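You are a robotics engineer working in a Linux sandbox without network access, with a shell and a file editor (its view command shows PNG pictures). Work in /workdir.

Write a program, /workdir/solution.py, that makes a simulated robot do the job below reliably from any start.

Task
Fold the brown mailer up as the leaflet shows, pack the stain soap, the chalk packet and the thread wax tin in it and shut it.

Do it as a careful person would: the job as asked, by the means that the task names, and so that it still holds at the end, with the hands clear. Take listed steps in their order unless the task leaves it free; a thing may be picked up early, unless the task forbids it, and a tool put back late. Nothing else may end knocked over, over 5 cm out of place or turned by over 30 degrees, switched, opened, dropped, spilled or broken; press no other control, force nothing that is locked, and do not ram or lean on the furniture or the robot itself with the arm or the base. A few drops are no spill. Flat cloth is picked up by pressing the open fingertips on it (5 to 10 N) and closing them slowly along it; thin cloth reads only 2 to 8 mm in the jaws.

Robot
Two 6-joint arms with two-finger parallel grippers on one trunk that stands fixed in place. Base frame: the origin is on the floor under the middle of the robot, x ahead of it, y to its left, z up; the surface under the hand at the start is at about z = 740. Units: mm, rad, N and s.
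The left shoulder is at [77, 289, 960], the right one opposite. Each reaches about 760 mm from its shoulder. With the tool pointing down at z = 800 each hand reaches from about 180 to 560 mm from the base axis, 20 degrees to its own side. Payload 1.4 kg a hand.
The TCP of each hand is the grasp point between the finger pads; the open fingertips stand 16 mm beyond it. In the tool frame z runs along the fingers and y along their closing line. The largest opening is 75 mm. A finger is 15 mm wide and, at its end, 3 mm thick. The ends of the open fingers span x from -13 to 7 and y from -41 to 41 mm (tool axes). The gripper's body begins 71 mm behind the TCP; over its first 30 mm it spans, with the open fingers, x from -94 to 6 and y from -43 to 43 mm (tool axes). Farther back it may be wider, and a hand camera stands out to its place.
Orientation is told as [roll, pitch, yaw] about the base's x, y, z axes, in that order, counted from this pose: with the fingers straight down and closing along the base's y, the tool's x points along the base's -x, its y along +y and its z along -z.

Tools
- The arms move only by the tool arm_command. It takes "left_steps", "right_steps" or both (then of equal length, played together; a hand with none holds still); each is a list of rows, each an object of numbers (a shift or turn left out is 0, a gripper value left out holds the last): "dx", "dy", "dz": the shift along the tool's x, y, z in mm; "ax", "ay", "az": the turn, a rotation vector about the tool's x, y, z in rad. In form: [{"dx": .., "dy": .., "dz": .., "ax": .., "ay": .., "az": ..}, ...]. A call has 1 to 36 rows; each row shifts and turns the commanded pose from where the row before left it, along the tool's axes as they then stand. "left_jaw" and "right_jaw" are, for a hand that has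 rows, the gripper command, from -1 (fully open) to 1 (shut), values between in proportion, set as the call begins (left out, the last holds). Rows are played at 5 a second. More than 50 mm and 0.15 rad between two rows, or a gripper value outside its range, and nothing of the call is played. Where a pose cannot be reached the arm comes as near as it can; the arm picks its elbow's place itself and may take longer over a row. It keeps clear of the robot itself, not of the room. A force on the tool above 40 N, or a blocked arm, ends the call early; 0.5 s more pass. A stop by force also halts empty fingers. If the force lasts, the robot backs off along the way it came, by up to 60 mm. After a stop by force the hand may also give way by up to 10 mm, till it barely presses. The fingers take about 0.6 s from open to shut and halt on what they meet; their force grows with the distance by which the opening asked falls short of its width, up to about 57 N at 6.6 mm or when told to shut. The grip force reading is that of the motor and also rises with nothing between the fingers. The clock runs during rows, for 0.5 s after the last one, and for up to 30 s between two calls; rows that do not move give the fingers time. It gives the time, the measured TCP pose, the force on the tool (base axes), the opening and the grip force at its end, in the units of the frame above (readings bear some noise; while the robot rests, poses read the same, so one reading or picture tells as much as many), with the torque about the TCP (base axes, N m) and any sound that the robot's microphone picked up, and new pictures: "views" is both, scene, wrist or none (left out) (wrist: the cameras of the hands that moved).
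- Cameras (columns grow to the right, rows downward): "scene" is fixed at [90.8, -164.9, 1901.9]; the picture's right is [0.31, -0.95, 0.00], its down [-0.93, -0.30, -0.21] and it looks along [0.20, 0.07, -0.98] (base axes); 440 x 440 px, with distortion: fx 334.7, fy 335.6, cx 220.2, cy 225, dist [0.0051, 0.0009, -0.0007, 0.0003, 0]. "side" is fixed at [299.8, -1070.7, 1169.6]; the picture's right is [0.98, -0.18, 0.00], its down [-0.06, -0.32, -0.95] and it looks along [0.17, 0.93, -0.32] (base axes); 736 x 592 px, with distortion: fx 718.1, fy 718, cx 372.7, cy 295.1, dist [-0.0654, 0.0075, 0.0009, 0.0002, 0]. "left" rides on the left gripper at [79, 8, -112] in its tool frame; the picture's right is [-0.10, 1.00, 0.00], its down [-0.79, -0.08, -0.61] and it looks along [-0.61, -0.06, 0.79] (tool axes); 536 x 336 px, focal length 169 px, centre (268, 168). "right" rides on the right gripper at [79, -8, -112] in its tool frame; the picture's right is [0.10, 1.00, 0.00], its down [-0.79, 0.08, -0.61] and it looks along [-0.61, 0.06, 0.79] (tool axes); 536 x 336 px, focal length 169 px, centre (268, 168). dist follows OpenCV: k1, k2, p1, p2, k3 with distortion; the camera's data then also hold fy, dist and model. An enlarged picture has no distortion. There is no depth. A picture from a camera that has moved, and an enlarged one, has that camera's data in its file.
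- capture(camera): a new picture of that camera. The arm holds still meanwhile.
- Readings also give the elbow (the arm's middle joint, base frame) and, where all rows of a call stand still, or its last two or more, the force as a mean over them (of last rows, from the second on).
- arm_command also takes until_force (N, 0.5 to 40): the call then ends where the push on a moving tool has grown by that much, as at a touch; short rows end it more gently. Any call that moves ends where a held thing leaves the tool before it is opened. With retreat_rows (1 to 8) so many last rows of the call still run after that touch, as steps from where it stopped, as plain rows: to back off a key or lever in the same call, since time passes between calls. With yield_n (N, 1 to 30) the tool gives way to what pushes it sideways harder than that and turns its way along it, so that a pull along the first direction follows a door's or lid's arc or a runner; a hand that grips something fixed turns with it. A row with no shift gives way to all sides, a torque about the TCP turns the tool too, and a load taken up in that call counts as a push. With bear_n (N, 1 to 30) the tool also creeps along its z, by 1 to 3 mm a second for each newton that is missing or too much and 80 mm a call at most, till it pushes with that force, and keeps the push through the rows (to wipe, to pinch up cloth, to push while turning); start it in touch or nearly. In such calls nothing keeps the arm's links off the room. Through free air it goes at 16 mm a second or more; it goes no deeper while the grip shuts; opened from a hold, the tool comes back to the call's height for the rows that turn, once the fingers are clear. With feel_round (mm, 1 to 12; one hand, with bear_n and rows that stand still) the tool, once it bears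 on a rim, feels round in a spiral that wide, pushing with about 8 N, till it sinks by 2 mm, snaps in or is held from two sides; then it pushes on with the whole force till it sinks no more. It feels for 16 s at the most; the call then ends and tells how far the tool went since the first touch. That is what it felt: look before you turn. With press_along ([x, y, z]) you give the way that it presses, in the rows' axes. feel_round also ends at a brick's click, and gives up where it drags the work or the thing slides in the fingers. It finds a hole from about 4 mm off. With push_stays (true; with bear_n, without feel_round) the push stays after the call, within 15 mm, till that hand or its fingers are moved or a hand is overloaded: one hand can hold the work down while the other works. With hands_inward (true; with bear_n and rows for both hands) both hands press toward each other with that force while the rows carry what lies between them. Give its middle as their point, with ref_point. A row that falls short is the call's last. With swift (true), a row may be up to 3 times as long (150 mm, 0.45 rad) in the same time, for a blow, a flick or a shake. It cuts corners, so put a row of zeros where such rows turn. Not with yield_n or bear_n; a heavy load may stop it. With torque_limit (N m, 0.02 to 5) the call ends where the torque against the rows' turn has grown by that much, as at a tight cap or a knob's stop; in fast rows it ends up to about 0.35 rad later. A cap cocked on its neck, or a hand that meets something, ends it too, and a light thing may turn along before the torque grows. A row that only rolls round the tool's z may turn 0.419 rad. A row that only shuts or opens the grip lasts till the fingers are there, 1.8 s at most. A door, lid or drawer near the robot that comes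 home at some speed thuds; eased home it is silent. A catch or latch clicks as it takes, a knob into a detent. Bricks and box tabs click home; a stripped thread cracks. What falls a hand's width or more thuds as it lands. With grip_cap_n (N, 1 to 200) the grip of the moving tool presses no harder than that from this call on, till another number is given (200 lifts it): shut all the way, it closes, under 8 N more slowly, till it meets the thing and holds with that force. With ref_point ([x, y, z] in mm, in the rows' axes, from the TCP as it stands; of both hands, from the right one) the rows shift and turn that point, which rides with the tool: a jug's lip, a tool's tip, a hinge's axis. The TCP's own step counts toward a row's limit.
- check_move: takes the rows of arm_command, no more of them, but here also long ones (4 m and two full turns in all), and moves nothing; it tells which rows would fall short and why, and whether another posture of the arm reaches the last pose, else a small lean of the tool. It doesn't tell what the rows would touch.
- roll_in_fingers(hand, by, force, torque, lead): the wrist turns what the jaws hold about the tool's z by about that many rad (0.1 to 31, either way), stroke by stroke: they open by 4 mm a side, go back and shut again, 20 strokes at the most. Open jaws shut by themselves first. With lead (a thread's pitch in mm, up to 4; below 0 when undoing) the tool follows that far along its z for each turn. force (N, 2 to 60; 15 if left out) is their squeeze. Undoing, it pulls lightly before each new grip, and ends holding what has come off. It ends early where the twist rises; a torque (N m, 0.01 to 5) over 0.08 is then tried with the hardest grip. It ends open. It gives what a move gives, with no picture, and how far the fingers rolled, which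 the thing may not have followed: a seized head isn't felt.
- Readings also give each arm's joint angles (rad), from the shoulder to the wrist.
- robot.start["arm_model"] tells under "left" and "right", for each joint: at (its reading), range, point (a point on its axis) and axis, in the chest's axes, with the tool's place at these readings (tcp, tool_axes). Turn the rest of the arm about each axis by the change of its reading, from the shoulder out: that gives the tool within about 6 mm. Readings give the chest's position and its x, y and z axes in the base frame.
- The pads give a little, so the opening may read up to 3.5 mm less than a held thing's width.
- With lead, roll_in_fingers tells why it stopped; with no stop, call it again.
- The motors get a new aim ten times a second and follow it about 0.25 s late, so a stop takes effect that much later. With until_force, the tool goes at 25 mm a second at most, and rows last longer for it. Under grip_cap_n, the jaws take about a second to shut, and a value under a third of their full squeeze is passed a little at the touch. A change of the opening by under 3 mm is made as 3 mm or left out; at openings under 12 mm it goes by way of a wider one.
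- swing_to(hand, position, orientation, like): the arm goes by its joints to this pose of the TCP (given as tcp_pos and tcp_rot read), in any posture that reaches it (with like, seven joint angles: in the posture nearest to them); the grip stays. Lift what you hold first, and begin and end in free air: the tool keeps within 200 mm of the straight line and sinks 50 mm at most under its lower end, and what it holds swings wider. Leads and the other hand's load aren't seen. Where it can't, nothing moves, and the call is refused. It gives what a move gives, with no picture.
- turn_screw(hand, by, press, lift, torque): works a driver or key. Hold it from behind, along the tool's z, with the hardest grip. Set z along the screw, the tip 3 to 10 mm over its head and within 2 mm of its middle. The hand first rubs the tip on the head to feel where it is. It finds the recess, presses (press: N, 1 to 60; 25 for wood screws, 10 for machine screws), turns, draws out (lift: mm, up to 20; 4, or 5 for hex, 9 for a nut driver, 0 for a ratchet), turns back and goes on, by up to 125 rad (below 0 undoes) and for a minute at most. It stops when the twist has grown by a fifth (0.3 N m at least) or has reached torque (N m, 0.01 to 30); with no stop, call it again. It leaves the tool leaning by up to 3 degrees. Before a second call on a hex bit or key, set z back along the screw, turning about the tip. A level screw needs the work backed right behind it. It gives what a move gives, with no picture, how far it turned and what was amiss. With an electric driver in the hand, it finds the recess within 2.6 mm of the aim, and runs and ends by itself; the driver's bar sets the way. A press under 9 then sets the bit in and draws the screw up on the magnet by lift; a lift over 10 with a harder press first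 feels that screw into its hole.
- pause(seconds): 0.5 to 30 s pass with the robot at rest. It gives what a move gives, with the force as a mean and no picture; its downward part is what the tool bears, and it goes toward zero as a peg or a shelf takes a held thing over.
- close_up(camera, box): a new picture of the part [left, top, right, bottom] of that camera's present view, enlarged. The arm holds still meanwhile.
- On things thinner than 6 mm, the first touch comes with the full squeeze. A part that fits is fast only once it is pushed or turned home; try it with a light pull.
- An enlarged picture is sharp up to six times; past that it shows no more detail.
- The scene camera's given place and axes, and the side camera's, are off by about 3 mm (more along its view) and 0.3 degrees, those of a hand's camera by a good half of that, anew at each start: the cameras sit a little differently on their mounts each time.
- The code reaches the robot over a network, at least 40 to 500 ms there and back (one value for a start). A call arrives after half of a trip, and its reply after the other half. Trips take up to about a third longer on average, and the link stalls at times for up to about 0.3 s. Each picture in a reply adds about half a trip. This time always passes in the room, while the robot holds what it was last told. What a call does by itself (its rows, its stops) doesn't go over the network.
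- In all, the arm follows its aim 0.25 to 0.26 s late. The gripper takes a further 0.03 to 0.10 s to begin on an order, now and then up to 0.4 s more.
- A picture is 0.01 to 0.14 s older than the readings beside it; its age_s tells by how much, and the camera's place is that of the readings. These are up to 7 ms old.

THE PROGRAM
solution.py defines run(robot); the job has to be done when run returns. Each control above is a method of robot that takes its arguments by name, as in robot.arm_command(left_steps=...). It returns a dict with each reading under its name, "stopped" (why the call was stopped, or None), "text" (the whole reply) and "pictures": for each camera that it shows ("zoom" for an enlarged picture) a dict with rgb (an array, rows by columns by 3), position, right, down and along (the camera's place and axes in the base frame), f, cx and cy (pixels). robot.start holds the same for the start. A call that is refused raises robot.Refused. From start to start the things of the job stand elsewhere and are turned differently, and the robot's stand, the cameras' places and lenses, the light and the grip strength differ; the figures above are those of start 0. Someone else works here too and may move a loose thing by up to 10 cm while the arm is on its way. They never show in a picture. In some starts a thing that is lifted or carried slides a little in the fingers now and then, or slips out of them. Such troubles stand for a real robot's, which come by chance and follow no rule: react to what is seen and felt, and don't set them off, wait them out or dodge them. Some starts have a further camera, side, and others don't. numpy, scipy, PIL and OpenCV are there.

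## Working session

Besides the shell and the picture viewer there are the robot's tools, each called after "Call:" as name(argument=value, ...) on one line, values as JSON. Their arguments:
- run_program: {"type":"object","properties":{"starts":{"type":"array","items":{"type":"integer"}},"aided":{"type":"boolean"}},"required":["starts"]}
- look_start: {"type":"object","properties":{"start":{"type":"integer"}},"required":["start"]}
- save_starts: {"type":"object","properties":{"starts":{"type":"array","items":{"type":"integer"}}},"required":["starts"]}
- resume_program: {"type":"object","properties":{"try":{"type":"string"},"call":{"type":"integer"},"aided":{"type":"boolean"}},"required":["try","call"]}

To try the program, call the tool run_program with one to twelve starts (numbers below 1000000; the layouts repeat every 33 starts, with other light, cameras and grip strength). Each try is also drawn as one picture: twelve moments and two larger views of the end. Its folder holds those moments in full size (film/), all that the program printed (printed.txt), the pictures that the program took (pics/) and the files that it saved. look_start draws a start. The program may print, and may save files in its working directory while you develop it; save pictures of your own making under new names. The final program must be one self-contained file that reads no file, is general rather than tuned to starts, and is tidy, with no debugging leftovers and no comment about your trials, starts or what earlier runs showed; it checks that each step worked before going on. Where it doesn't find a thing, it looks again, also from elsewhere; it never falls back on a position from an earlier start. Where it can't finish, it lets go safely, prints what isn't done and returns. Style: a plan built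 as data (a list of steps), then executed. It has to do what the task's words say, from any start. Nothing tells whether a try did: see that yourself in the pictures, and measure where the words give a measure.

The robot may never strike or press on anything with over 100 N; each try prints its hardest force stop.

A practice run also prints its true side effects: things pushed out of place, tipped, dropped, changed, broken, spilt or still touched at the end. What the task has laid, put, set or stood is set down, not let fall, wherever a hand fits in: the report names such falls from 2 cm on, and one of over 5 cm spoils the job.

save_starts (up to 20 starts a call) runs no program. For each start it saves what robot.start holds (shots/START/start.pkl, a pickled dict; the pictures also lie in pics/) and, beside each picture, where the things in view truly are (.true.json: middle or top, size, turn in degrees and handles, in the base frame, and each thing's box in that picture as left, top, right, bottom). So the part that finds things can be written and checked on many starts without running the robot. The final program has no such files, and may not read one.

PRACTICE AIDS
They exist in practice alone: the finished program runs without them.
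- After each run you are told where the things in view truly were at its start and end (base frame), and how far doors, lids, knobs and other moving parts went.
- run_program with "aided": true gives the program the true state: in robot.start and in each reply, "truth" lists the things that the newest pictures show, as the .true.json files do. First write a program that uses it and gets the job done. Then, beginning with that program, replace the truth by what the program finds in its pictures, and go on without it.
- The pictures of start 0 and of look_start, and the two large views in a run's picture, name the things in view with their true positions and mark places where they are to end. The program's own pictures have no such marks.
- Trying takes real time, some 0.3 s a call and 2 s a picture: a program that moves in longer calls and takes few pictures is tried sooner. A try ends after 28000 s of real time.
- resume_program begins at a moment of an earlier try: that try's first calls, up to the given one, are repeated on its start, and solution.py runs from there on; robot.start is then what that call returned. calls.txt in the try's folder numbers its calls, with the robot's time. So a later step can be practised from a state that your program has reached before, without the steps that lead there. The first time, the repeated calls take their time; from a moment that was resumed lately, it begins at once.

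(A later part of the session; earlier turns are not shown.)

```bash
cd /workdir; cat src/70_fold.py
```

```text
# ---- folding. A crease keeps about six tenths of the angle that it is bent to, so each is bent well beyond its aim.

def fold_front(work):
    """Lift the front wall by its edge, get a fingertip under it and bend it far over."""
    body, hand, x, finger = work.body, "right", 42, vec(0, -20, 0)
    work.hold("left", (-12, 28), pointing(14, -25, -X))
    steep, slant = pointing(0, 14, -X), pointing(-8, 25, -X)

    def edge(angle, across, inward, off=0):
        return work.against("front", (x, -132 - off, 0), {"front": angle}, steep, finger, across, inward)

    def face(angle, across=0, inward=0):
        depth, bend = np.interp(angle, (60, 90), (8, 14)), np.radians(min(angle - 65, 0))
        spot = (x, depth * np.cos(bend) - 130.5, depth * np.sin(bend))
        return work.against("front", spot, {"front": angle}, slant, finger, across, inward)

    body.travel({hand: [work.tip((x, -145, 80), steep, finger)]}, jaws={hand: 40})
    if work.catch(hand, (x, -130.5), Y, steep, finger):
        body.move({hand: [work.tip((x, -131, 0), steep, finger, (0, 9, -4))]})
        body.move({hand: [edge(4, 1.5, 9), edge(14, 2.5, 9), edge(30, 4, 7)]}, 2)
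        body.move({hand: [edge(30, 0, 0), edge(5, 0, 0, 10)]}, 8)
    body.move({hand: [work.tip((x, -138, 0), slant, finger, -2 * Z), face(6, 0, 1), face(8, 1.5, 5), face(20, 4, 5),
                      face(35, 4.5, 3)]}, 3)
    body.move({hand: [face(a, 4.3, 2.5) for a in range(48, 149, 10)]}, 8)
    body.robot.pause(seconds=15)
    body.move({hand: [face(a) for a in range(140, 59, -10)]}, 10)
    work.shape["front"] = 83
    for h in (hand, "left"):
        work.withdraw(h)


def raise_back(work):
    """Lift the tuck's edge, get a fingertip under it and raise tuck, lid and back wall together."""
    body, hand, x, finger, steep = work.body, "left", -10, vec(5, 20, 0), pointing(28, -10, -X)

    def edge(back, lid, across, inward, off=0):
        angles = {"back": back, "lid": lid, "tuck": min(lid / 3, 6)}
        return work.against("tuck", (x, 313 + off, 0), angles, steep, finger, across, inward)

    def slant(back):
        return pointing(*along(back, [(0, 28, -30), (40, 27, -30), (80, 25, -35), (140, 25, -15)]), -X)

    def face(back, across=0, inward=0, depth=32):
        angles = {"back": back, "lid": np.interp(back, (0, 14, 26, 40, 140), (10, 25, 40, 45, 46)), "tuck": 3}
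        bend = np.radians(min(sum(angles.values()) - 60, 0))
        spot = (x, 313 - depth * np.cos(bend), depth * np.sin(bend))
        return work.against("tuck", spot, angles, slant(back), finger, across, inward)

    body.travel({hand: [work.tip((x, 335, 80), steep, finger)]}, jaws={hand: 40})
    work.hold("right", (0, -12), pointing(0, 25, -Y))
    if work.catch(hand, (x, 313), -Y, steep, finger):
        body.move({hand: [edge(0, 0, -4, 8), edge(0, 0, -1, 8)]})
        body.move({hand: [edge(*row) for row in ((1, 1, 0.5, 7), (3, 3, 1, 7), (6, 6, 1.2, 7), (10, 11, 1.5, 7),
                                                 (12, 15, 1.3, 6.5), (11, 27, 1.3, 6.5), (10, 38, 1.3, 6.5))]}, 5)
        body.move({hand: [edge(10, 38, 0, 2), edge(6, 28, 0, 1, 3), edge(2, 16, 0, 0, 8), edge(0, 4, 0, 0, 15)]}, 10)
    work.shape["lid"] = 10
    work.withdraw("right")
    work.hold("right", (215, 0), pointing(0, 32, -Y), 15)
    body.move({hand: [work.tip((x, 325, 5), slant(0), finger), work.tip((x, 300, 3), slant(0), finger, -2 * Y)]}, 8)
    body.move({hand: [face(a, 1.3, np.interp(a, (2, 20), (2, 0.3))) for a in (2, *range(5, 41, 5))]}, 10)
    body.move({hand: [face(a, 1.3, 0.3) for a in range(45, 101, 5)]}, 15)
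    body.move({hand: [face(a) for a in range(95, 34, -10)] + [face(35, depth=-25), face(30, depth=-45)]})
    work.shape.update(back=46, lid=22, tuck=1)
    body.travel({hand: [work.tip((-120, 320, 190), pointing(20, -20, -X))]})
    work.withdraw("right")


def fold_back(work):
    """Bend the raised back wall far over, pushing on the lid just above it."""
    body, hand, first = work.body, "left", work.shape["back"]

    def face(back, across=0, inward=0, off=2, height=38):
        r = pointing(*along(back, [(45, 38, -62), (145, 20, -15)]), -X)
        return work.against("lid", (20, 130 + height, -off), {"back": back, "lid": 22}, r, across=across, inward=inward)

    work.hold("right", (215, 0), pointing(0, 32, -Y), 15)
    body.travel({hand: [work.tip((-120, 320, 190), pointing(20, -20, -X)), work.tip((0, 260, 125), pointing(33, -45, -X))]},
                jaws={hand: 0})
    body.move({hand: [face(first - 10, off=30, height=50), face(first - 8, off=10)]}, 30)
    body.move({hand: [face(a, np.interp(a - first, (0, 40), (0.5, 2.7)), 1) for a in spaced(first, 152, 10)]}, 10)
    body.robot.pause(seconds=15)
    body.move({hand: [face(a) for a in range(145, 64, -10)]
               + [face(65, off=30, height=40), work.tip((-20, 220, 140), pointing(33, -35, -X))]}, 20)
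    work.shape.update(back=83, lid=24)
    body.travel({hand: [work.tip((-200, 260, 200), pointing(10, -5, -X))]})
    work.withdraw("right")


def place_mailer(work):
    """Take the mailer by its front wall and slide it to where it faces the robot."""
    body, hand, goal = work.body, "left", working_place(work.table)
    spot, r = work.panel("front")((-45, -100, 1.5)), pointing(12, 90 - work.shape["front"], -X)
    body.travel({hand: [work.tip((-205, -20, 215), r), work.tip(spot - 90 * r[:, 2], r)]}, jaws={hand: 44})
    body.follow(hand, [work.tip(spot - back * r[:, 2], r) for back in (45, 15, 0)], 15)
    body.grip(hand, 0, rest=5, grip_cap_n=25)
    if not 0.8 < work.arms[hand].width < 6:
        raise Failed("the front wall is not between the fingers")
    waypoints = []
    for work.box in slide_path(work.box, goal, wrap(goal.yaw - work.box.yaw)):
        waypoints.append(work.tip(spot, r, force=-2 * Z))
    body.move({hand: waypoints}, 12)
    work.withdraw(hand, 70, 44)
    body.move({hand: [work.tip((-170, -85, 150), r)]})
    work.look()
    if np.linalg.norm(work.box.p - goal.p) > 25 or abs(wrap(work.box.yaw - goal.yaw)) > 6:
        raise Failed("the mailer does not face the robot")


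# an ear's angle, and the hand's lean and camera for it
EAR_HANDS = {"back": [(-6, -48, -2, -80), (35, -48, 15, -105), (80, -46, 32, -130), (145, -45, 40, -150)],
             "front": [(-6, -28, 24, -160), (35, -30, 22, -165), (80, -35, 12, -160), (145, -42, 2, -168)]}


def fold_ear(work, hand, wall):
    """Sweep an ear in, pushing low down so that its wall is not tipped."""
    body, s, name = work.body, side(hand), f"{hand} {wall} ear"
    spot = (144 * s, 75.5) if wall == "back" else (147 * s, -75.5)

    def face(angle, across=0, off=6):
        return work.against(name, (*spot, -off), {name: angle}, leaning(hand, *along(angle, EAR_HANDS[wall])), across=across)

    first = work.shape[name]
    start = face(first, off=20)
    body.move({hand: [start.shifted(work.box.r @ (50 * s, 0, 25))]}, 40, jaws={hand: 0})
    body.follow(hand, [start, face(first, off=13), face(first, 0.3)]
                + [face(a, np.interp(a, (40, 110), (1.2, 1.6))) for a in spaced(first + 12, 150, 10.5)])
    end = face(75, off=22)
    body.move({hand: [face(a) for a in range(150, 79, -10)] + [end, end.shifted(-50 * end.pose.r[:, 2])]}, 15)
    work.shape[name] = 82


def fold_ears(work, hand):
    s, holder = side(hand), other(hand)
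    work.hold(holder, (-155 * s, -10), leaning(hand, 31, 7, -60))
    for wall, gate in (("back", work.tip((260 * s, -20, 120), leaning(hand, -40, 0))),
                       ("front", work.tip((200 * s, -90, 120), leaning(hand, -25, 22, -150)))):
        work.body.travel({hand: [gate]}, jaws={hand: 0})
        fold_ear(work, hand, wall)
    work.body.travel({hand: [work.tip((260 * s, -20, 140), leaning(hand, -31, 7, -120))]})
    work.withdraw(holder)


def stand_back_wall(work, hand):
    """Stand the back wall upright by pressing one of its ears down. Returns the way out again."""
    body, s, slant, first = work.body, side(hand), leaning(hand, -22, 28, -170), work.shape["back"]

    def ear(back, force=0, above=0):
        return work.tip(work.panel(f"{hand} back ear", {"back": back})((141 * s, 121 + above, 1.5)), slant, force=-force * Z)

    gate = work.tip((190 * s, -20, 130), slant)
    body.travel({hand: [gate, ear(first, above=35)]}, jaws={hand: 0})
    body.follow(hand, [ear(first, above=20), ear(first, above=10)])
    body.move({hand: [ear(first)] + [ear(92, force) for force in range(1, 15)]}, 1.5, rest=1)
    return {hand: [ear(90), ear(90, above=25), gate]}


def open_lid(work):
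    """Bend the lid back out of the way."""
    body, first = work.body, work.shape["lid"]

    def face(lid, force=0, off=3):
        r = pointing(-20, np.interp(lid, (-50, 25), (48, 56)), -Y)
        return work.against("lid", (40, 240, CARD + off), {"lid": lid}, r, across=-force)

    gate, way_out = work.tip((170, -30, 170), pointing(-20, 48, -Y)), stand_back_wall(work, "left")
    work.shape["back"] = 90
    body.travel({"right": [gate, face(first, off=45)]}, jaws={"right": 0})
    body.follow("right", [face(first, off=15)] + [face(a, 1.3) for a in spaced(first - 8, -35, 10)], 15)
    body.move({"right": [face(a, off=8) for a in range(-35, 16, 10)] + [face(20, off=30), gate]}, 20)
    body.move(way_out)
    work.shape.update(back=82, lid=-6)


def curl_flap(work, hand):
    """Lift a side flap by its edge, get the fingertips under it and raise it till it arches over the ears."""
    body, s = work.body, side(hand)
    finger, steep, low = vec(0, -20 * s, 0), leaning(hand, -10, 3), leaning(hand, -38, 5)

    def flap(outer, curl):
        return {f"{hand} outer": outer, f"{hand} top": curl / 2, f"{hand} inner": curl / 2}

    def edge(outer, curl, across, inward, off=0):
        return work.against(f"{hand} inner", (s * (246 + off), -8, 0), flap(outer, curl), steep, finger, across, inward)

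    def face(outer, curl):
        y, *lean = along(outer + curl, [(20, -10, -38, 5), (60, -10, -35.3, 15), (140, 12, -30, 42)])
        return work.against(f"{hand} inner", (234 * s, y, outer / 12 - 12), flap(outer, curl), leaning(hand, *lean), across=1.3)

    body.travel({hand: [work.tip((270 * s, -8, 70), steep, finger)]}, jaws={hand: 40})
    if work.catch(hand, (246 * s, -8), -s * X, steep, finger):
        body.move({hand: [edge(0, 0, -4, 8), edge(0, 0, -1, 8)]})
        body.move({hand: [edge(*row) for row in ((1, 2, 0.5, 7), (3, 6, 1, 7), (6, 12, 1.3, 6.5), (9, 22, 1.5, 6),
                                                 (11, 35, 1.5, 5.5), (12, 50, 1.5, 5))]}, 4)
        body.move({hand: [edge(12, 50, 0, 1.5), edge(7, 36, 0, 0.5, 3), edge(3, 22, 0, 0, 10), edge(0, 15, 0, 0, 25)]}, 10)
    body.move({hand: [work.tip((275 * s, -10, 15), low)]}, 15, jaws={hand: 0})
    body.follow(hand, [work.tip((255 * s, -10, 5), low), work.tip((238 * s, -10, 5), low, force=-s * X)])
    body.follow(hand, [face(*row) for row in ((8, 22), (18, 28), (30, 33), (45, 38), (60, 42), (75, 46), (88, 52))])


# the inner fingertip's place, the opening, the hand's lean and its push while it rolls a flap down
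ROLL = [(64, 117, 68, -28, 1), (54, 104, 68, -25, 2), (48, 90, 66, -23, 3), (47, 74, 64, -20, 4), (53, 59, 56, -16, 4),
        (62, 46, 46, -10, 3), (64, 34, 44, -4, 2), (66, 27, 41, -2, 2)]


def roll_side(work, hand):
    """Curl a side flap over the ears, squeeze it shut low down and press its tabs home with the palm.

    The tabs go home only while the back wall stands between about 85 and 91 degrees. Till one side is latched, the other
    hand therefore takes that wall slowly through this range while the palm presses.
    """
    body, s, arm, helper = work.body, side(hand), work.arms[hand], other(hand)

    def astride(x, z, opening, lean=0, force=0):
        return work.tip((s * x, 15, z), leaning(hand, lean, 43), (0, s * opening / 2, 0), -force * Z)

    def palm(force):
        return work.tip((100 * s, -47, 76), leaning(hand, 0, 43), (6, 0, -87), -force * Z)

    def squeeze():
        body.move({hand: [astride(78, 27, 28)]}, jaws={hand: 28}, rest=2)
        body.move({hand: [astride(94, 23, 9)]}, 6, jaws={hand: 0}, rest=5)
        if not 6 < arm.width < 12:
            raise Failed(f"the {hand} side wall does not fold shut")
        body.move({hand: [Waypoint(arm.pose(), -4 * Z)]}, 3, rest=1)

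    def press(opening):
        body.grip(hand, opening, rest=5)
        body.move({hand: [palm(6), palm(19)]}, 6, rest=8)

    work.pinch_front(helper, 19)
    curl_flap(work, hand)
    for opening in (24, 48):
        body.move({hand: [astride(64, 117, opening, -28, 1)]}, 10, jaws={hand: opening})
    body.clicks = 0
    for row in ROLL:
        body.follow(hand, [astride(*row)], jaws={hand: row[2]})
    body.move({helper: [work.on_front(helper, 87, 9)]})
    squeeze()
    work.withdraw(helper, 60, 44)
    for opening in (9.6, 10.2, 9.2, 10.6, 9.8):
        press(opening)
        way_out = None if body.clicks or work.latched else stand_back_wall(work, helper)
        if not body.clicks:
            body.move({hand: [palm(2)]})
            squeeze()
            press(opening)
        body.move({hand: [palm(21)] * 10 * bool(body.clicks) + [palm(2)]})
        if way_out:
            body.move(way_out)
        if body.clicks:
            break
    else:
        work.pinch_front(helper, 12)
        for row in ROLL[::-1]:
            body.move({hand: [astride(*row[:4])]}, 10, jaws={hand: row[2]})
        body.move({hand: [astride(150, 130, 68, -28)]}, 10)
        raise Failed(f"the {hand} side wall's tabs have not clicked home")
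    work.withdraw(hand, 80, 44)
    work.latched.add(hand)
    work.shape.update({f"{hand} {name}": 90 for name in ("outer", "top", "inner", "front ear", "back ear")}, front=89, back=89)


def hold_lid(work, hand, lid):
    """Pinch the lid across the tuck's crease, set it at an angle and press the mailer on the table by it."""
    body, s, first = work.body, side(hand), work.shape["lid"]

    def at(angle, back=0, force=0):
        pose = work.panel("lid", {"lid": angle})
        r = turn(X, max(angle, 2)) @ leaning(hand, -42, 0, 0)
        return work.tip(pose((s * (45 + back), 240 + back, 1.5)), r, force=-force * Z)

    away = at(lid, 70).shifted(work.box.r @ (60 * s, -20, 0))
    body.travel({hand: [away, at(first, 68)]}, jaws={hand: 75})
    body.follow(hand, [at(first, back) for back in (55, 25, 0)], 15)
    body.move({hand: [at(lid)]}, 4, jaws={hand: 0}, rest=3)
    if not 0.8 < work.arms[hand].width < 6:
        raise Failed("the lid is not between the fingers")
    body.move({hand: [at(lid, force=8)]})
    return {hand: [at(lid - 5, 68), away]}


def fold_wing(work, hand):
    """Sweep a wing in with shut fingertips, then pinch it against the lid."""
    body, s, name, lid = work.body, side(hand), f"{hand} wing", 6

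    def face(angle, opening=0, force=0, off=2):
        r = pointing(-55 * s, np.interp(angle, (0, 60, 130), (6, 4, -2)), Z)
        finger = (0, -np.sign(r[1, 1]) * opening / 2, 0)
        return work.against(name, (136 * s, 202.6, -off), {name: angle, "lid": lid}, r, finger, force)

    first, gate = work.shape[name], work.tip((230 * s, 0, 170), pointing(-45 * s, 5, Z))
    start = face(first, off=22)
    way_out = hold_lid(work, other(hand), lid)
    body.travel({hand: [gate, start.shifted(work.box.r @ (50 * s, 0, 10))]}, jaws={hand: 0})
    body.follow(hand, [start, face(first, off=10), face(first, 0, 1)] + [face(a, 0, 2.5) for a in spaced(first, 75, 15)[1:]])
    for opening in (20, 40, 58):
        body.move({hand: [face(75, opening, 2.5)]}, jaws={hand: opening})
    for angle, opening in ((90, 56), (105, 50), (120, 42), (135, 35), (150, 27)):
        body.follow(hand, [face(angle, opening, 2.5 * np.sin(np.radians(angle)))], jaws={hand: opening})
    body.move({hand: [face(166, 12, off=0)]}, jaws={hand: 12}, rest=5)
    for angle, opening in ((150, 30), (130, 44), (105, 58)):
        body.move({hand: [face(angle, opening, off=4)]}, jaws={hand: opening})
    end = face(85, 58, off=10)
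    body.move({hand: [end, end.shifted(work.box.r @ (70 * s, -10, 20))]})
    work.shape.update({name: 92, "lid": 2})
    body.travel({hand: [gate]})
    body.move({other(hand): [Waypoint(work.arms[other(hand)].goal)]})
    body.grip(other(hand), 60)
    body.move(way_out)


def hold_side(work, hand):
    """Press the mailer on the table by the top of a side wall, clear of the lid's way."""
    s, r = side(hand), leaning(hand, -36, 5)
    top = vec(102 * s, 0, 72)
    work.body.travel({hand: [work.tip((220 * s, -30, 170), r), work.tip(top + (25 * s, 0, 45), r)]}, jaws={hand: 0})
    work.body.follow(hand, [work.tip(top + height * Z, r) for height in (25, 14, 6)])
    work.body.move({hand: [work.tip(top, r), work.tip(top, r, force=-18 * Z)]}, 5)


def fold_tuck(work, hand):
    """Pinch the tuck from above and turn it to a right angle."""
    body, first = work.body, work.shape["lid"]

    def pinch(lid, tuck, height=30, torque=0):
        pose = work.panel("tuck", {"lid": lid, "tuck": tuck})
        way = work.tip(pose((45 * side(hand), 250 + height, 1.5)), pose.r @ turn(X, -90) @ leaning(hand, -15, 0, 0))
        return Waypoint(way.pose, torque=work.box.r @ X * torque)

    astride = [pinch(first, 30, height).shifted(work.box.r @ (0, 12, 5)) for height in (100, 80, 55, 32)]
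    body.travel({hand: [work.tip((200 * side(hand), -10, 250), leaning(hand, -20, 35, -60)), astride[0]]}, jaws={hand: 70})
    body.follow(hand, astride[1:])
    body.move({hand: [pinch(first, 30)]}, jaws={hand: 0}, rest=3)
    if not 0.8 < work.arms[hand].width < 6:
        raise Failed("the tuck is not between the fingers")
    body.move({hand: [pinch(np.interp(t, (30, 100), (first, -20)), t, torque=250) for t in range(40, 101, 10)]})
    body.move({hand: [pinch(np.interp(t, (50, 100), (first, -20)), t) for t in range(100, 49, -10)]})
    body.grip(hand, 40)
    body.move({hand: [pinch(first, 50, 60), pinch(first, 50, 95)]})
    work.shape.update(lid=max(first, -2), tuck=42)


def shut_lid(work, hand):
    """Bring the lid down by its tuck, steer the tuck inside the front wall with a finger each side of its crease, and press."""
    body, depth = work.body, 39
    hold_side(work, other(hand))
    fold_tuck(work, hand)

    def push(lid, tuck, force=True, depth=depth, off=1, lean=None):
        pose = work.panel("tuck", {"lid": lid, "tuck": tuck})
        across, bend = force * np.interp(tuck, (50, 100), (0, 240)) / depth, np.radians(tuck)
        down = (force * np.interp(lid, (-8, 30), (30, 210)) - across * (depth + 119 * np.cos(bend))) / (119 * np.sin(bend))
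        return work.tip(pose((0, 250 + depth, -off)), leaning(hand, -15, lean or 23, 0), (0, 31 * side(hand), 0),
                        pose.r @ (0, max(down, -0.6 * across), across))

    def cage(lid, tuck):
        flap, cover = (work.panel(name, {"lid": lid, "tuck": tuck}) for name in ("tuck", "lid"))
        r = leaning(hand, -12, np.interp(lid, (26, 47, 68), (14, 22, 34)), 0)
        point, normal, closing = flap((0, 250 + depth, 0)), cover.r[:, 2], -side(hand) * r[:, 1]
        opening = (cover((0, 200, 0)) - point) @ normal / (closing @ normal)
        lever = cover.inverse()(point + opening * closing)[1] - 130.6
        force = 200 / depth * (flap.r[:, 2] - normal * 119 * np.cos(np.radians(tuck)) / lever)
        return work.tip(point, r, (0, side(hand) * opening / 2, 0), force), opening

    def top(lid, opening, lean, force):
        return work.against("lid", (0, 217, 0), {"lid": lid}, leaning(hand, -12, lean, 0), (0, -side(hand) * opening / 2, 0), force)

    lid, tuck = work.shape["lid"], work.shape["tuck"] + 6
    body.move({hand: [push(lid, tuck, False, 80, 16, 38)]}, jaws={hand: 60})
    body.follow(hand, [push(lid, tuck, False, 60, 16, 33), push(lid, tuck, False, off=13, lean=26), push(lid, tuck, False, off=5)]
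                + [push(*row) for row in ((2, 50), (5, 62), (9, 74), (14, 84), (20, 92), (26, 99))])
    for row in ((28, 100), (34, 105), (40, 110), (47, 114), (54, 117), (59, 117), (64, 116), (68, 113)):
        waypoint, opening = cage(*row)
        body.follow(hand, [waypoint], jaws={hand: opening})
    for row in ((69, 44, 30, 3.5), (70, 54, 22, 3.5), (71, 66, 20, 4)):
        body.move({hand: [top(*row)]}, jaws={hand: row[1]})
    body.follow(hand, [top(lid, 66, 20, 4.5) for lid in (76, 81, 86, 90)])
    body.move({hand: [top(90, 66, 20, 10)]}, rest=3)
    work.shape.update(lid=90, tuck=90)
    for h in (hand, other(hand)):
        work.withdraw(h, 70)
```

```bash
cd /workdir; cat build.py; cat exp/all.py; cat sm.sh lg.sh; ls exp tools runs | head -120
```

```text
#!/usr/bin/env python3
"""build.py EXPERIMENT [CHECKPOINT.pkl]: assemble a development solution.py; build.py final: the program itself"""
import sys,glob,base64,zlib,pickle
src=''.join(open(f).read() for f in sorted(glob.glob('src/[1-9]*.py')))
state=None
if len(sys.argv)>2:
    raw=open(sys.argv[2],'rb').read(); state=base64.b64encode(zlib.compress(raw)).decode()
    print('try',sys.argv[2].split('/')[-2],'call',pickle.loads(raw)[0])
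out=src if sys.argv[1]=='final' else src+open('exp/dev.py').read()+f'\nSTATE={state!r}\nSOURCE={src!r}\n'+open(f'exp/{sys.argv[1]}.py').read()
compile(out,'solution.py','exec'); open('solution.py','w').write(out)
def experiment(work,nxt):
    steps(work,nxt)
#!/bin/bash
# sm.sh PREFIX : troubles and last state of each try of a run
cd /workdir; for R in runs/${1:-$(ls -t runs | head -1 | cut -c1-3)}_*/; do echo "== $R $(grep -c . $R/log.txt) lines; $(tail -1 $R/printed.txt | cut -c1-60)"; N=999 ./lg.sh $R | grep -E "TROUBLE|GAVE|Error|END|force" | sed -e 's/<run_path>.Failed: //' | cut -c1-170; NOITEM=1 N=400 ./lg.sh $R | grep -E "^\[" | tail -1; done
#!/bin/bash
# lg.sh [run]: the newest log, shortened
cd /workdir; R=${1:-$(ls -dt runs/*/ | head -1)}; echo $R; sed -E -e 's/\| box/|/' -e 's/tilt 0 //' -e 's/ felt.*w / w /' -e 's/the commanded pose is now the measured one//' -e 's/ [LR][fb]e=(89|9[01])( |\([0-9]*\) )/ /g;s/ [LR][fb]e=(89|9[01]) / /g' -e 's/ [LR](outer|top|inner)=(8[6-9]|9[0-4])(\([0-9]*\))?//g' -e '/stopped in row [0-9]* \(.* hand\): the held thing left the tool; .\]/{/heard/!d}' ${NOITEM:+-e 's/ soap\(.*//'} $R/log.txt | cut -c1-${W:-190} | tail -${N:-100}
exp:
all.py
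dev.py
fed.py
t1.py
t2.py
trac.py

runs:
002_start0
003_start6
004_start11
005_start11
005_start16
006_start0
007_start11
008_start11
009_start11
010_start11
011_start11
012_start11
013_start11
014_start11
015_start11
016_start11
017_start11
018_start0
019_start11
020_start11
021_start11
022_start14
023_start14
024_start14
025_start14
026_start14
027_start14
028_start14
029_start14
030_start14
031_start14
032_start14
033_start14
034_start14
035_start14
036_start14
037_start14
038_start14
039_start14
040_start14
041_start14
042_start14
043_start14
044_start14
045_start14
046_start14
047_start14
048_start14
049_start14
050_start14
051_start14
052_start14
053_start14
054_start14
055_start14
056_start14
057_start14
058_start14
059_start14
059_start5
059_start7
060_start5
061_start5
062_start14
063_start14
064_start14
065_start14
066_start14
067_start14
068_start14
069_start14
070_start14
071_start14
072_start14
073_start14
074_start14
075_start14
076_start14
077_start0
077_start13
077_start2
077_start5
077_start7
077_start9
078_start13
079_start13
080_start7
081_start7
082_start7
083_start7
084_start7
085_start7
086_start7
087_start7
088_start7
089_start7
090_start7

tools:
ck.py
col.pkl
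fit.py
fitcol.py
fitcol2.py
geo.py
leaf.py
looks.py
maps.py
o1.py
o2.py
o3.py
```

```bash
cd /workdir; cat exp/dev.py; cat src/30_vision.py src/32_shape.py src/35_find.py
```

```text
# ---- development harness
import pickle, base64, zlib, traceback, time as _time
np.set_printoptions(precision=1, suppress=True, linewidth=220)
_SNAP=[0]; TAG=['']
def log(*a):
    open('log.txt','a').write(' '.join(f'{x:.1f}' if isinstance(x,(float,np.floating)) else str(x) for x in a)+'\n')
class Counted:
    def __init__(s,robot,n=0): s._r=robot; s.n=n; s.start=robot.start; s.Refused=robot.Refused; s.last=robot.start; s.pic=robot.start; s.T={}
    def __getattr__(s,name):
        f=getattr(s._r,name)
        def g(**kw):
            r=f(**kw); s.n+=1; s.last=r
            if 'time' in r: s.lastmove=r
            if r.get('pictures'): s.pic=r; s.T.update(things(r))
            extra=[f'{k}: {v}' for k,v in r.items() if not any(w in k for w in ('stops so far','tcp','force','torque','grip_','joint','elbow','chest','time','text','stopped','truth','pictures','taken'))]
            if r.get('stopped'): extra.append(r['stopped'])
            if extra and name!='check_move': log('   note',s.n,extra)
            return r
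        return g
SHORT=lambda n:n.replace("brown mailer ","").replace('left ','L').replace('right ','R').replace(' wall','').replace('wall ','').replace('lid wing','wing').replace('front ear','fe').replace('back ear','be').replace(' flap','')
ORDER='front back Lfe Rfe Lbe Rbe Louter Ltop Linner Router Rtop Rinner lid Lwing Rwing tuck'.split()
LONG={SHORT(n):n for n in PANELS}
def angles_of(T):
    A={SHORT(n):t['now'] for n,t in T.items() if 'now' in t}
    m=T.get('brown mailer')
    if m:
        P={SHORT(n):t for n,t in T.items()}; frame=on_table(*m['centre'][:2],m['yaw'])
        for wall,k in (('back',1),('front',-1)):
            for e,sx in (('L',-1),('R',1)):
                n=e+wall[0]+'e'
                if wall not in A and n in P:
                    c=frame.inverse()(P[n]['centre']); G=np.arange(0,170,2.)
                    A[wall]=G[np.argmin([np.linalg.norm((panel_poses(Pose(),{wall:g,LONG[n]:A[n]})[LONG[n]]((sx*128.7,k*96.6,1.5))-c)[1:]) for g in G])]
    return A
def snap(tag,rgb):
    cv2.imwrite(f's{_SNAP[0]:03d}_{tag.replace(" ","_")}.jpg',rgb[:,:,::-1]); _SNAP[0]+=1
def report(work,tag,T):
    A=angles_of(T); m=T.get('brown mailer'); out=''
    if m:
        out='box %.0f %.0f %.0f tilt %d'%(*m['centre'][:2],m['yaw'],m['tilt'])
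        if work.box: out+=' err %.1f %.1f %.1f'%(*(work.box.p[:2]-m['centre'][:2]),wrap(work.box.yaw-m['yaw']))
    items=[]
    for it in ITEMS:
        if it.name in T and work.box and np.abs(work.box.inverse()(T[it.name]['centre'])[:2]).max()<130:
            t=T[it.name]; fr=on_table(*m['centre'][:2],m['yaw']) if m else work.box
            items.append('%s(%.0f %.0f %.0f y%.0f t%d)'%(it.name.split()[-1],*fr.inverse()(t['centre']),wrap(t['yaw']-fr.yaw),t['tilt']))
    log(f'[{work.body.robot.n}] {tag}:',' '.join(f'{k}={A[k]:.0f}'+(f'({work.shape[LONG[k]]:.0f})' if abs(A[k]-work.shape[LONG[k]])>3.5 else '') for k in ORDER if k in A and (abs(A[k])>1.5 or work.shape[LONG[k]])),'|',out,*items)
    return A
def things(r): return {t['name']:t for t in r.get('truth',[])}
def side_picture(work,tag,point=None,size=460):
    b=work.body
    if 'side' not in work.sidecam: return {}
    v=View(work.sidecam['side']);m=work.box((0,20,70)) if point is None else point;u=v.project(m);k=size/2*v.focal[0]/v.pose.inverse()(m)[2]
    H,W=v.rgb.shape[:2];k=min(k,H/1.6-1);u=np.clip(u,[k,k*.8],[W-k,H-k*.8])
    r=b.robot.close_up(camera='side',box=[int(u[0]-k),int(u[1]-k*.8),int(u[0]+k),int(u[1]+k*.8)])
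    snap(tag,r['pictures']['zoom']['rgb']); return things(r)
def truth(work,tag='',side=True,scene=True):
    T={}
    if scene or 'side' not in work.sidecam: v=work.body.view('scene',work.box(cuboid((-230,-120,0),(230,200,0)))); T=things(work.body.robot.pic); snap(tag,v.rgb)
    if side: T.update(side_picture(work,tag))
    return report(work,tag,T)
def keep(work,tag,views,T,before=None):
    pickle.dump(dict(tag=tag,views=[dict(png=cv2.imencode('.png',v.rgb)[1],focal=v.focal,centre=v.centre,dist=v.dist,p=v.pose.p,r=v.pose.r) for v in views],before=before,box=work.box and (work.box.p,work.box.yaw),shape=dict(work.shape),truth=T,angles={LONG[k]:v for k,v in angles_of(T).items()}),open(f'look_{work.body.robot.n:04d}.pkl','wb'))
def where(work,*hands,tag=''):
    for h in hands:
        a=work.arms[h];p=a.pose()
        log('   ',tag,h[0],'tip',work.box.inverse()(p.p),'miss',work.box.r.T@(p.p-a.goal.p),'read',-work.box.r.T@a.force,'felt','w',a.width)
_look=Work.look
def strip(views,h=330): return np.hstack([cv2.resize(v.rgb,(v.rgb.shape[1]*h//v.rgb.shape[0],h),interpolation=cv2.INTER_AREA) for v in views])
def look(self,*loose,**k):
    r=self.body.robot; r.T={}; before=(self.box.p,self.box.yaw,dict(self.shape),loose); self.views=[]
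    try: return _look(self,*loose,**k)
    finally:
        if self.views:
            T=r.T; snap(TAG[0],strip(self.views))
            if SIDE and self.shape['front']: T.update(side_picture(self,TAG[0]))
            keep(self,TAG[0],self.views,T,before); A=report(self,TAG[0],T)
            if FEED: self.shape.update({LONG[k]:v for k,v in A.items() if LONG[k] in loose})
Work.look=look
FEED=False
_find=find_item
def find_item(view,item,*a,**k):
    p=_find(view,item,*a,**k); r=WORK[0].body.robot; t=things(r.pic).get(item.name); cam=list(r.pic['pictures'])[0]
    log(f'    [{r.n}] {cam} {item.name}:',None if p is None else '%.0f %.0f %.0f'%(*p.p[:2],p.yaw),'' if not t else 'true %.0f %.0f %.0f y%.0f t%d'%(*t['centre'],t['yaw'],t['tilt']))
    if cam in HANDS: keep(WORK[0],'wrist '+item.name,[view],things(r.pic))
    return p
WORK=[None]
def enc(o):
    if isinstance(o,Item): return ('@item',o.name)
    if isinstance(o,Counted): return None
    if isinstance(o,list) and o and isinstance(o[0],View): return []
    if isinstance(o,TableMap): return ('@obj','TableMap',dict(cell=o.cell,low=o.low))
    if isinstance(o,(Work,Body,Arm,Pose,View,Table)): return ('@obj',type(o).__name__,enc(o.__dict__))
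    if isinstance(o,dict): return {enc(k):enc(v) for k,v in o.items()}
    if isinstance(o,(list,tuple)): return type(o)(enc(v) for v in o)
    if isinstance(o,np.ndarray) and o.ndim==3 and o.size>1e5: return ('@zeros',o.shape,str(o.dtype))
    if isinstance(o,np.ndarray) and o.size>5e4: return ('@half',np.minimum(o,255).astype(np.uint8))
    return o
def dec(o):
    if isinstance(o,tuple) and o and isinstance(o[0],str) and o[0][:1]=='@':
        if o[0]=='@obj': c=globals()[o[1]];x=c.__new__(c);x.__dict__.update(dec(o[2]));return x
        if o[0]=='@zeros': return np.zeros(o[1],o[2])
        if o[0]=='@half': return o[1].astype(float)
        if o[0]=='@item': return next(i for i in ITEMS if i.name==o[1])
    if isinstance(o,dict): return {dec(k):dec(v) for k,v in o.items()}
    if isinstance(o,(list,tuple)): return type(o)(dec(v) for v in o)
    return o
def checkpoint(work,name,nxt):
    pickle.dump((work.body.robot.n,nxt,enc(work)),open(f'ck_{name}.pkl','wb'))
def short_name(entry): return entry[1].__name__+''.join('_'+(a.name.split()[-1] if isinstance(a,Item) else a[0] if isinstance(a,str) else str(len(a))) for a in entry[2])
def steps(work,first,last=None,retry=True):
    names=[short_name(e) for e in PLAN]
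    a=names.index(first) if first else 0; b=names.index(last)+1 if last else len(PLAN)
    for i in range(a,b):
        TAG[0]=names[i]; checkpoint(work,names[i],names[i])
        if retry:
            if not attempt(work,PLAN[i]): log('GAVE UP at',names[i]); return False
        else: PLAN[i][1](work,*PLAN[i][2])
    checkpoint(work,names[b] if b<len(PLAN) else 'end',names[b] if b<len(PLAN) else None)
    log('END calls',work.body.robot.n); return True
_let_go=Work.let_go
def let_go(self):
    log(f'[{self.body.robot.n}] TROUBLE in',TAG[0],':',traceback.format_exc().strip().split('\n')[-1],'@',[f'{f.name}:{f.lineno}' for f in traceback.extract_tb(sys.exc_info()[2])][1:])
    if self.box: where(self,*HANDS); truth(self,'trouble')
    if STOP is True or STOP and TAG[0].startswith(STOP): raise SystemExit
    _let_go(self)
Work.let_go=let_go
import sys
SIDE=False; STOP=False
def run(robot):
    nxt=None
    if STATE:
        n,nxt,e=pickle.loads(zlib.decompress(base64.b64decode(STATE))); work=dec(e); work.body.robot=Counted(robot,n); work.arms=work.body.arms
        work.body.__dict__.setdefault('clicks',0); work.__dict__.setdefault('latched',{h for h in HANDS if work.shape[h+' outer']>80})
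    else:
        work=Work(Counted(robot)); work.sidecam={k:v for k,v in robot.start['pictures'].items() if k=='side'}
    WORK[0]=work
    try: experiment(work,nxt)
    except SystemExit: pass
    except Exception:
        log(traceback.format_exc())
        if work.box: where(work,*HANDS); truth(work,'crash')
TRACE=None
_play=Body.play
def play(self,commands,*a,**k):
    _play(self,commands,*a,**k)
    w=WORK[0]; f=sys._getframe(1)
    while f.f_code.co_name in ('play','drive','move','follow','travel','grip'): f=f.f_back
    if TRACE and w.box and sys._getframe(1).f_code.co_name!='play':
        mode=TRACE(f.f_code.co_name,f.f_lineno,self.robot.n)
        if mode: where(w,*commands,tag=f'{self.robot.n} {f.f_code.co_name}:{f.f_lineno}')
        if mode and mode>1: truth(w,f'{f.f_code.co_name}{f.f_lineno}',side=mode>2,scene=mode!=3)
        if mode==5:
            for h in commands: snap('wrist',self.view(h).rgb)
Body.play=play
def line(text,nth=0):
    return [i+1 for i,l in enumerate(SOURCE.split('\n')) if text in l][nth]


# ---------------------------------------------------------------- pictures

class View:
    """A picture with its camera."""

    def __init__(self, picture, pose=None):
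        self.rgb = picture["rgb"]
        self.focal = vec(picture["f"], picture.get("fy", picture["f"]))
        self.centre = vec(picture["cx"], picture["cy"]) - 0.5
        self.dist = picture.get("dist")
        u, _, v = np.linalg.svd(np.array([picture[k] for k in ("right", "down", "along")], float).T)
        self.pose = pose or Pose(picture["position"], u @ v)
        self.smooth = cv2.GaussianBlur(self.rgb.astype(np.float32), (0, 0), 0.7)

    def project(self, points, pose=None):
        d = (pose or self.pose).inverse()(points)
        xy = d[..., :2] / np.maximum(d[..., 2:], 1)
        if self.dist is not None:
            k1, k2, p1, p2, k3 = self.dist
            x, y = xy[..., 0], xy[..., 1]
            r2 = np.minimum(x * x + y * y, 2)
            k = 1 + k1 * r2 + k2 * r2 ** 2 + k3 * r2 ** 3
            xy = np.stack([x * k + 2 * p1 * x * y + p2 * (r2 + 2 * x * x),
                           y * k + p1 * (r2 + 2 * y * y) + 2 * p2 * x * y], -1)
        return xy * self.focal + self.centre

    def inside(self, uv, margin=4):
        h, w = self.rgb.shape[:2]
        return ((uv > margin) & (uv < vec(w, h) - 1 - margin)).all(-1)

    def sample(self, uv, image=None):
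        uv = uv.astype(np.float32)
        return cv2.remap(self.smooth if image is None else image, uv[..., 0], uv[..., 1], cv2.INTER_LINEAR)


def chroma(rgb):
    """Log ratios of red and of blue to green."""
    logs = np.log(rgb + 4.0)
    return logs[..., 0] - logs[..., 1], logs[..., 2] - logs[..., 1]


def is_card(rgb):
    red, blue = chroma(rgb)
    glare = np.clip((rgb[..., 1] - 200) / 400, 0, 0.11)
    return (red > -0.03) & (red < 0.36) & (blue < glare - 0.12) & (blue > -0.6) & (rgb[..., 1] > 28)


def is_cloth(rgb):
    red, blue = chroma(rgb)
    return (red < -0.25) & (blue < -0.1) & (red < blue)


class TableMap:
    """A picture laid out on a level plane; rows run along x and columns along y."""

    def __init__(self, view, height, cell, low=(60, -760), high=(1000, 760)):
        self.cell, self.low = cell, vec(*low)
        xs, ys = np.meshgrid(*(np.arange(a, b, cell) for a, b in zip(low, high)), indexing="ij")
        self.points = np.stack([xs, ys, np.full_like(xs, height)], -1).astype(float)
        uv = view.project(self.points)
        self.rgb, self.seen = view.sample(uv), view.inside(uv, 1)

    def cells(self, points):
        """(column, row) of points."""
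        return ((np.asarray(points)[..., :2] - self.low) / self.cell)[..., ::-1]


def corners(name, pose, height):
    return pose([(x, y, height) for x, y in PANELS[name][3]])


def search_mailer(view, near, angles, turning, reach):
    """The mailer's rough pose, within so many degrees and mm of another, and the share of it that is seen as card."""
    plan, eye = TableMap(view, TABLE + CARD, 5.0, near.p[:2] - 375 - reach, near.p[:2] + 376 + reach), view.pose.p
    evidence = (plan.seen * (is_card(plan.rgb) - 1.0 * is_cloth(plan.rgb))).astype(np.float32)
    best = (-np.inf, None, 0)
    for yaw in near.yaw + np.arange(-turning, turning + 1, 4):
        shape = np.zeros((151, 151), np.uint8)
        for name, pose in panel_poses(on_table(*near.p[:2], yaw), angles).items():
            rays = corners(name, pose, CARD) - eye
            shadow = eye + rays * (TABLE + CARD - eye[2]) / rays[:, 2:]
            cv2.fillPoly(shape, [np.round((plan.cells(shadow) - reach / plan.cell) * 16).astype(np.int32)], 1, shift=4)
        template = 2.0 * shape - cv2.dilate(shape, np.ones((9, 9), np.uint8))
        _, score, _, (col, row) = cv2.minMaxLoc(cv2.matchTemplate(evidence, template.astype(np.float32), cv2.TM_CCORR))
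        if score > best[0]:
            share = (evidence[row:row + 151, col:col + 151][shape > 0] > 0).mean()
            best = (score, on_table(*plan.points[row + 75, col + 75, :2], yaw), share)
    return best[1:]


def image_normals(view, points, normals, tangents):
    uv = view.project(points)
    t = view.project(points + tangents) - uv
    n = np.stack([-t[:, 1], t[:, 0]], 1) / (np.linalg.norm(t, axis=1)[:, None] + 1e-9)
    return uv, n * np.sign(((view.project(points + normals) - uv) * n).sum(1))[:, None]


def peak_offsets(strength, steps):
    """Place and height of each row's peak."""
    i = np.clip(strength.argmax(1), 1, strength.shape[1] - 2)
    a, b, c = (strength[np.arange(len(i)), i + k] for k in (-1, 0, 1))
    return steps[i] + (steps[1] - steps[0]) * np.clip(0.5 * (a - c) / np.minimum(a - 2 * b + c, -1e-3), -1, 1), b


def fit_to_blank(view, blank, reach, spread=(15, 0.1)):
    """Move the view's camera till the flat blank's rim lies on its picture.

    Returns the number of rim points that agree and the information matrix of the camera's pose.
    """
    points, normals = blank(BLANK_RIM[0]), BLANK_RIM[1] @ blank.r.T
    start, scale = view.pose, np.repeat(spread, 3)
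    for span in [r for r in (25, 18, 12, 8, 5, 3, 2, 2) if r <= reach]:
        uv, n = image_normals(view, points, normals, np.cross(normals, Z))
        steps = np.arange(-span - 3, span + 3.01, 0.5)
        profile = view.sample(uv[:, None] + steps[None, :, None] * n[:, None])
        border = is_card(profile[:, :-12]) & is_cloth(profile[:, 12:])
        offset, height = peak_offsets((profile[:, 5:-7, 0] - profile[:, 7:-5, 0]) * border, steps[6:-6])
        ok = (height > 5) & view.inside(uv) & (view.pose.inverse()(points)[:, 2] > 20)
        found = (uv + offset[:, None] * n)[ok]

        def misses(twist):
            pose = view.pose.nudged(twist)
            return np.r_[((view.project(points[ok], pose) - found) * n[ok]).sum(1), start.twist_to(pose) / scale]

        fit = least_squares(misses, np.zeros(6), loss="cauchy", f_scale=max(0.4, span / 5),
                            x_scale=np.repeat((300, 1), 3))
        view.pose = view.pose.nudged(fit.x)
    return int((np.abs(fit.fun[:-6]) < 0.6).sum()), fit.jac.T @ fit.jac


RIMS = {name: rim_samples(panel[3], 5) for name, panel in PANELS.items()}


def silhouette(view, poses):
    mask = np.zeros(view.rgb.shape[:2], np.uint8)
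    for name, pose in poses.items():
        for height in (0, CARD / 2, CARD):
            uv = np.clip(view.project(corners(name, pose, height)), -4000, 4000)
            cv2.fillPoly(mask, [np.round(uv * 16).astype(np.int32)], 1, shift=4)
    return mask


def outline_points(view, poses):
    """The points of the panels' rims that bound the mailer's picture: panel -> (points, picture normals)."""
    mask, found = silhouette(view, poses), {}
    for name, (points, normals) in RIMS.items():
        pose = poses[name]
        uv, n = image_normals(view, pose(points), normals @ pose.r.T, np.cross(normals, Z) @ pose.r.T)
        upper = view.project(pose(points + CARD * Z))
        top = ((upper - uv) * n).sum(1) > 0
        uv = np.where(top[:, None], upper, uv)
        free = view.inside(uv) & ~view.sample(uv[:, None] + vec(2.5, 5)[:, None] * n[:, None], mask).any(1)
        if free.any():
            found[name] = ((points + top[:, None] * CARD * Z)[free], n[free])
    return found


def border_offsets(view, uv, n, span):
    """How far along the normals card meets cloth, and where it does so at all."""
    steps = np.arange(-span - 3, span + 3.01, 0.5)
    profile = view.sample(uv[:, None] + steps[None, :, None] * n[:, None])
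    border = is_card(profile[:, :-12]) & is_cloth(profile[:, 12:])
    offset, height = peak_offsets((profile[:, 5:-7, 0] - profile[:, 7:-5, 0]) * border, steps[6:-6])
    return offset, (height > 5) & view.inside(uv)


def fit_mailer(view, box, angles, loose):
    """The pose near the given one at which the mailer's outline lies on the picture, its loose creases giving way."""
    def state(x):
        return on_table(*x[:3]), {**angles, **dict(zip(loose, x[3:]))}

    x = first = np.r_[box.p[:2], box.yaw, [angles.get(name, 0) for name in loose]]
    for span in (18, 12, 8, 5, 3, 2):
        rim = outline_points(view, panel_poses(*state(x)))
        n = np.concatenate([normals for _, normals in rim.values()])

        def places(x):
            poses = panel_poses(*state(x))
            return view.project(np.concatenate([poses[name](points) for name, (points, _) in rim.items()]))

        uv = places(x)
        offset, ok = border_offsets(view, uv, n, span)
        found = uv + offset[:, None] * n
        fit = least_squares(lambda x: np.r_[((places(x) - found) * n).sum(1)[ok], (x - first) / 20], x,
                            loss="cauchy", f_scale=max(0.5, span / 5), max_nfev=8)
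        x = fit.x
    return state(x)[0]


class Witness:
    """Judges how well a shape of the mailer explains one picture: by card and cloth, and by the panels' edges."""

    FLAT = np.zeros((500, 520), np.int8) - 1
    for number, panel in enumerate(PANELS.values()):
        cv2.fillPoly(FLAT, [np.round(np.array(panel[3]) + (260, 160)).astype(np.int32)], number)
    OWNER = np.concatenate([np.full(len(points[::2]), i) for i, (points, _) in enumerate(RIMS.values())])
    POINTS, NORMALS = (np.concatenate([rim[k][::2] for rim in RIMS.values()]) for k in (0, 1))

    def __init__(self, view, box, slack=3):
        self.view = view
        pixel = view.pose.inverse()(box.p + 50 * Z)[2] / view.focal[0]
        cloth = is_cloth(view.smooth)
        table = cv2.morphologyEx(cloth.astype(np.uint8), cv2.MORPH_OPEN, np.ones((5, 5)))
        if table.any():
            cv2.fillConvexPoly(table, cv2.convexHull(cv2.findNonZero(table)), 1)
        self.region = (table * is_card(view.smooth) - 1.0 * cloth).astype(np.float32) * pixel ** 2
        light = np.log(cv2.GaussianBlur(view.smooth[..., 0], (0, 0), 0.5 / pixel) + 30)
        dx, dy = (cv2.Sobel(light, cv2.CV_32F, *order, scale=1 / 8 / pixel) for order in ((1, 0), (0, 1)))
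        self.edges = []
        for angle in np.arange(12) * np.pi / 12:
            across, lengthwise = (np.abs(dx * np.cos(a) + dy * np.sin(a)) for a in (angle, angle + np.pi / 2))
            strength = np.clip((across - 0.5 * lengthwise) / 0.06, 0, 1).astype(np.float32)
            wide = cv2.dilate(strength, np.ones((int(slack / pixel) // 2 * 2 + 1,) * 2))
            self.edges.append(cv2.GaussianBlur(wide, (0, 0), slack / pixel / 2))
        self.edges = np.array(self.edges)

    def score(self, poses):
        view = self.view
        p, r = np.array([pose.p for pose in poses.values()]), np.array([pose.r for pose in poses.values()])
        points = np.einsum("nij,nj->ni", r[self.OWNER], self.POINTS + CARD / 2 * Z) + p[self.OWNER]
        tangents = np.einsum("nij,nj->ni", r[self.OWNER], np.cross(self.NORMALS, Z))
        eye = (view.pose.p - p)[:, None] @ r
        rays = (points - view.pose.p) @ r
        t = (CARD / 2 - eye[..., 2]) / (rays[..., 2] + 1e-9)
        cells = np.clip(eye[..., :2] + t[..., None] * rays[..., :2] + (260, 160), 0, (519, 499)).astype(int)
        hidden = ((self.FLAT[cells[..., 1], cells[..., 0]] == np.arange(len(p))[:, None]) & (t > 0) & (t < 0.994)).any(0)
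        uv = view.project(points)
        seen = view.inside(uv) & ~hidden
        du, dv = (view.project(points + tangents) - uv)[seen].T
        across = np.round(np.arctan2(du, -dv) * 12 / np.pi).astype(int) % 12
        edges = self.edges[across, *np.round(uv[seen]).astype(int).T[::-1]]
        return (edges - 0.45).sum() + self.region[silhouette(view, poses) > 0].sum() / 150


def merit(witnesses, box, angles, expected):
    """How well a pose and a shape explain the pictures; of equally good shapes, the one nearest to the expected wins."""
    poses = panel_poses(box, angles)
    return sum(w.score(poses) for w in witnesses) - sum(min(abs(angles[n] - expected[n]), 40) for n in PANELS) / 12


def possible(angles, name):
    """Whether a crease can stand at its angle: only what is lifted off the table can bend backwards."""
    parent = PANELS[name][0]
    lifted = name in ("lid", "tuck") or "ear" in name and angles[parent] > 45
    return (-36 if lifted else -3) <= angles[name] <= 120


def fit_creases(witnesses, box, angles, expected, loose):
    """The angles of the loose creases that best explain the pictures."""
    turns = [{name: 1} for name in loose] + [{PANELS[name][0]: 1, name: -1} for name in loose if PANELS[name][0] in loose]
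    for steps in (np.arange(-120, 121, 5), np.arange(-15, 16, 2.5), np.arange(-3, 4)):
        for turning in turns:
            trials = [{**angles, **{n: angles[n] + step * sign for n, sign in turning.items()}} for step in steps]
            angles = max((t for t in trials if all(possible(t, n) for n in turning)),
                         key=lambda t: merit(witnesses, box, t, expected), default=angles)
    return angles


def fit_shape(views, boxes, expected, loose):
    """The mailer's pose and shape, from the best of several first guesses at its pose. The overhead view comes first."""
    witnesses, fits = [Witness(view, boxes[0]) for view in views], []
    for box in boxes:
        angles = expected
        for _ in range(3):
            angles, before = fit_creases(witnesses, box, angles, expected, loose), box
            box = fit_mailer(views[0], before, angles, loose)
            if apart(box, before) < 2:
                break
        fits.append((box, angles))
    return max(fits, key=lambda fit: merit(witnesses, *fit, expected))


def item_from_outline(item, hull, eye, floor):
    """The pose of a thing whose picture, laid on the plane of its top, has this outline; and the error in size."""
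    yaw = cv2.minAreaRect(hull.astype(np.float32))[2]
    spread = (eye[2] - floor) / (eye[2] - floor - item.height)
    fits = []
    for yaw in (yaw, yaw + 90):
        middle, error = np.zeros(2), 0
        for axis, size in zip(turn(Z, yaw)[:2, :2].T, (item.length, item.width)):
            low, high, foot = (hull @ axis).min(), (hull @ axis).max(), eye[:2] @ axis
            if foot < low:
                place, low = high - size / 2, foot + (low - foot) * spread
            elif foot > high:
                place, high = low + size / 2, foot + (high - foot) * spread
            else:
                place = (low + high) / 2
            middle, error = middle + place * axis, error + (high - low - size) ** 2
        fits.append((Pose((*middle, floor), turn(Z, yaw)), np.sqrt(error)))
    return min(fits, key=lambda fit: fit[1])


def find_item(view, item, low, high, floor=TABLE, tolerance=12):
    """The pose of a thing that lies flat between two corners, or None."""
    plan = TableMap(view, floor + item.height, 1.0, low, high)
    red, blue = chroma(plan.rgb)
    mask = (red > item.red[0]) & (red < item.red[1]) & (blue > item.blue[0]) & (blue < item.blue[1]) & plan.seen
    mask = cv2.morphologyEx(mask.astype(np.uint8), cv2.MORPH_OPEN, np.ones((5, 5), np.uint8))
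    mask = cv2.morphologyEx(mask, cv2.MORPH_CLOSE, np.ones((11, 11), np.uint8))
    white = (np.abs(red) < 0.1) & (np.abs(blue) < 0.12) & (plan.rgb[..., 1] > 140)
    found = [(None, tolerance)]
    for contour in cv2.findContours(mask, cv2.RETR_EXTERNAL, cv2.CHAIN_APPROX_SIMPLE)[0]:
        hull = cv2.convexHull(contour)
        ring = np.zeros_like(mask)
        if cv2.contourArea(hull) > 900 and white[cv2.polylines(ring, [hull], True, 1, 14) > mask].mean() < 0.35:
            found.append(item_from_outline(item, hull[:, 0, ::-1] + plan.low, view.pose.p, floor))
    return min(found, key=lambda fit: fit[1])[0]


class Table:
    """The cloth's extent, and how far each place is from the robot's column and from what stands at the back."""

    def __init__(self, view, blank):
        self.plan = plan = TableMap(view, TABLE, 5.0, (-100, -800), (1100, 800))
        cloth = is_cloth(plan.rgb) & plan.seen
        xs, ys = plan.points[cloth.sum(1) > 25, 0, 0], plan.points[0, cloth.sum(0) > 25, 1]
        if not (len(xs) and len(ys)):
            raise Failed("the table is not in the picture")
        self.low, self.high = vec(xs[0], ys[0]), vec(xs[-1], ys[-1])
        card = cv2.dilate(view.sample(view.project(plan.points), silhouette(view, panel_poses(blank, {}))), np.ones((7, 7))) > 0
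        behind = (plan.points[..., 0] > self.low[0] + 330) & (self.inset(plan.points) > 10)
        taken = cv2.morphologyEx((plan.seen & behind & ~cloth & ~card).astype(np.uint8), cv2.MORPH_OPEN, np.ones((4, 4)))
        _, labels, stats, _ = cv2.connectedComponentsWithStats(taken)
        taken = (taken > 0) & (stats[labels, cv2.CC_STAT_AREA] * plan.cell ** 2 > 6000)
        taken |= np.linalg.norm(plan.points[..., :2], axis=-1) < 100
        self.distances = cv2.distanceTransform((~taken).astype(np.uint8), cv2.DIST_L2, 5) * plan.cell

    def inset(self, points):
        """How far points lie inside the table's edges."""
        return np.minimum(points[..., :2] - self.low, self.high - points[..., :2]).min(-1)

    def room(self, points):
        cells = np.clip(np.round(self.plan.cells(points)), 0, np.array(self.distances.shape[::-1]) - 1).astype(int)
        return self.distances[cells[..., 1], cells[..., 0]]
```

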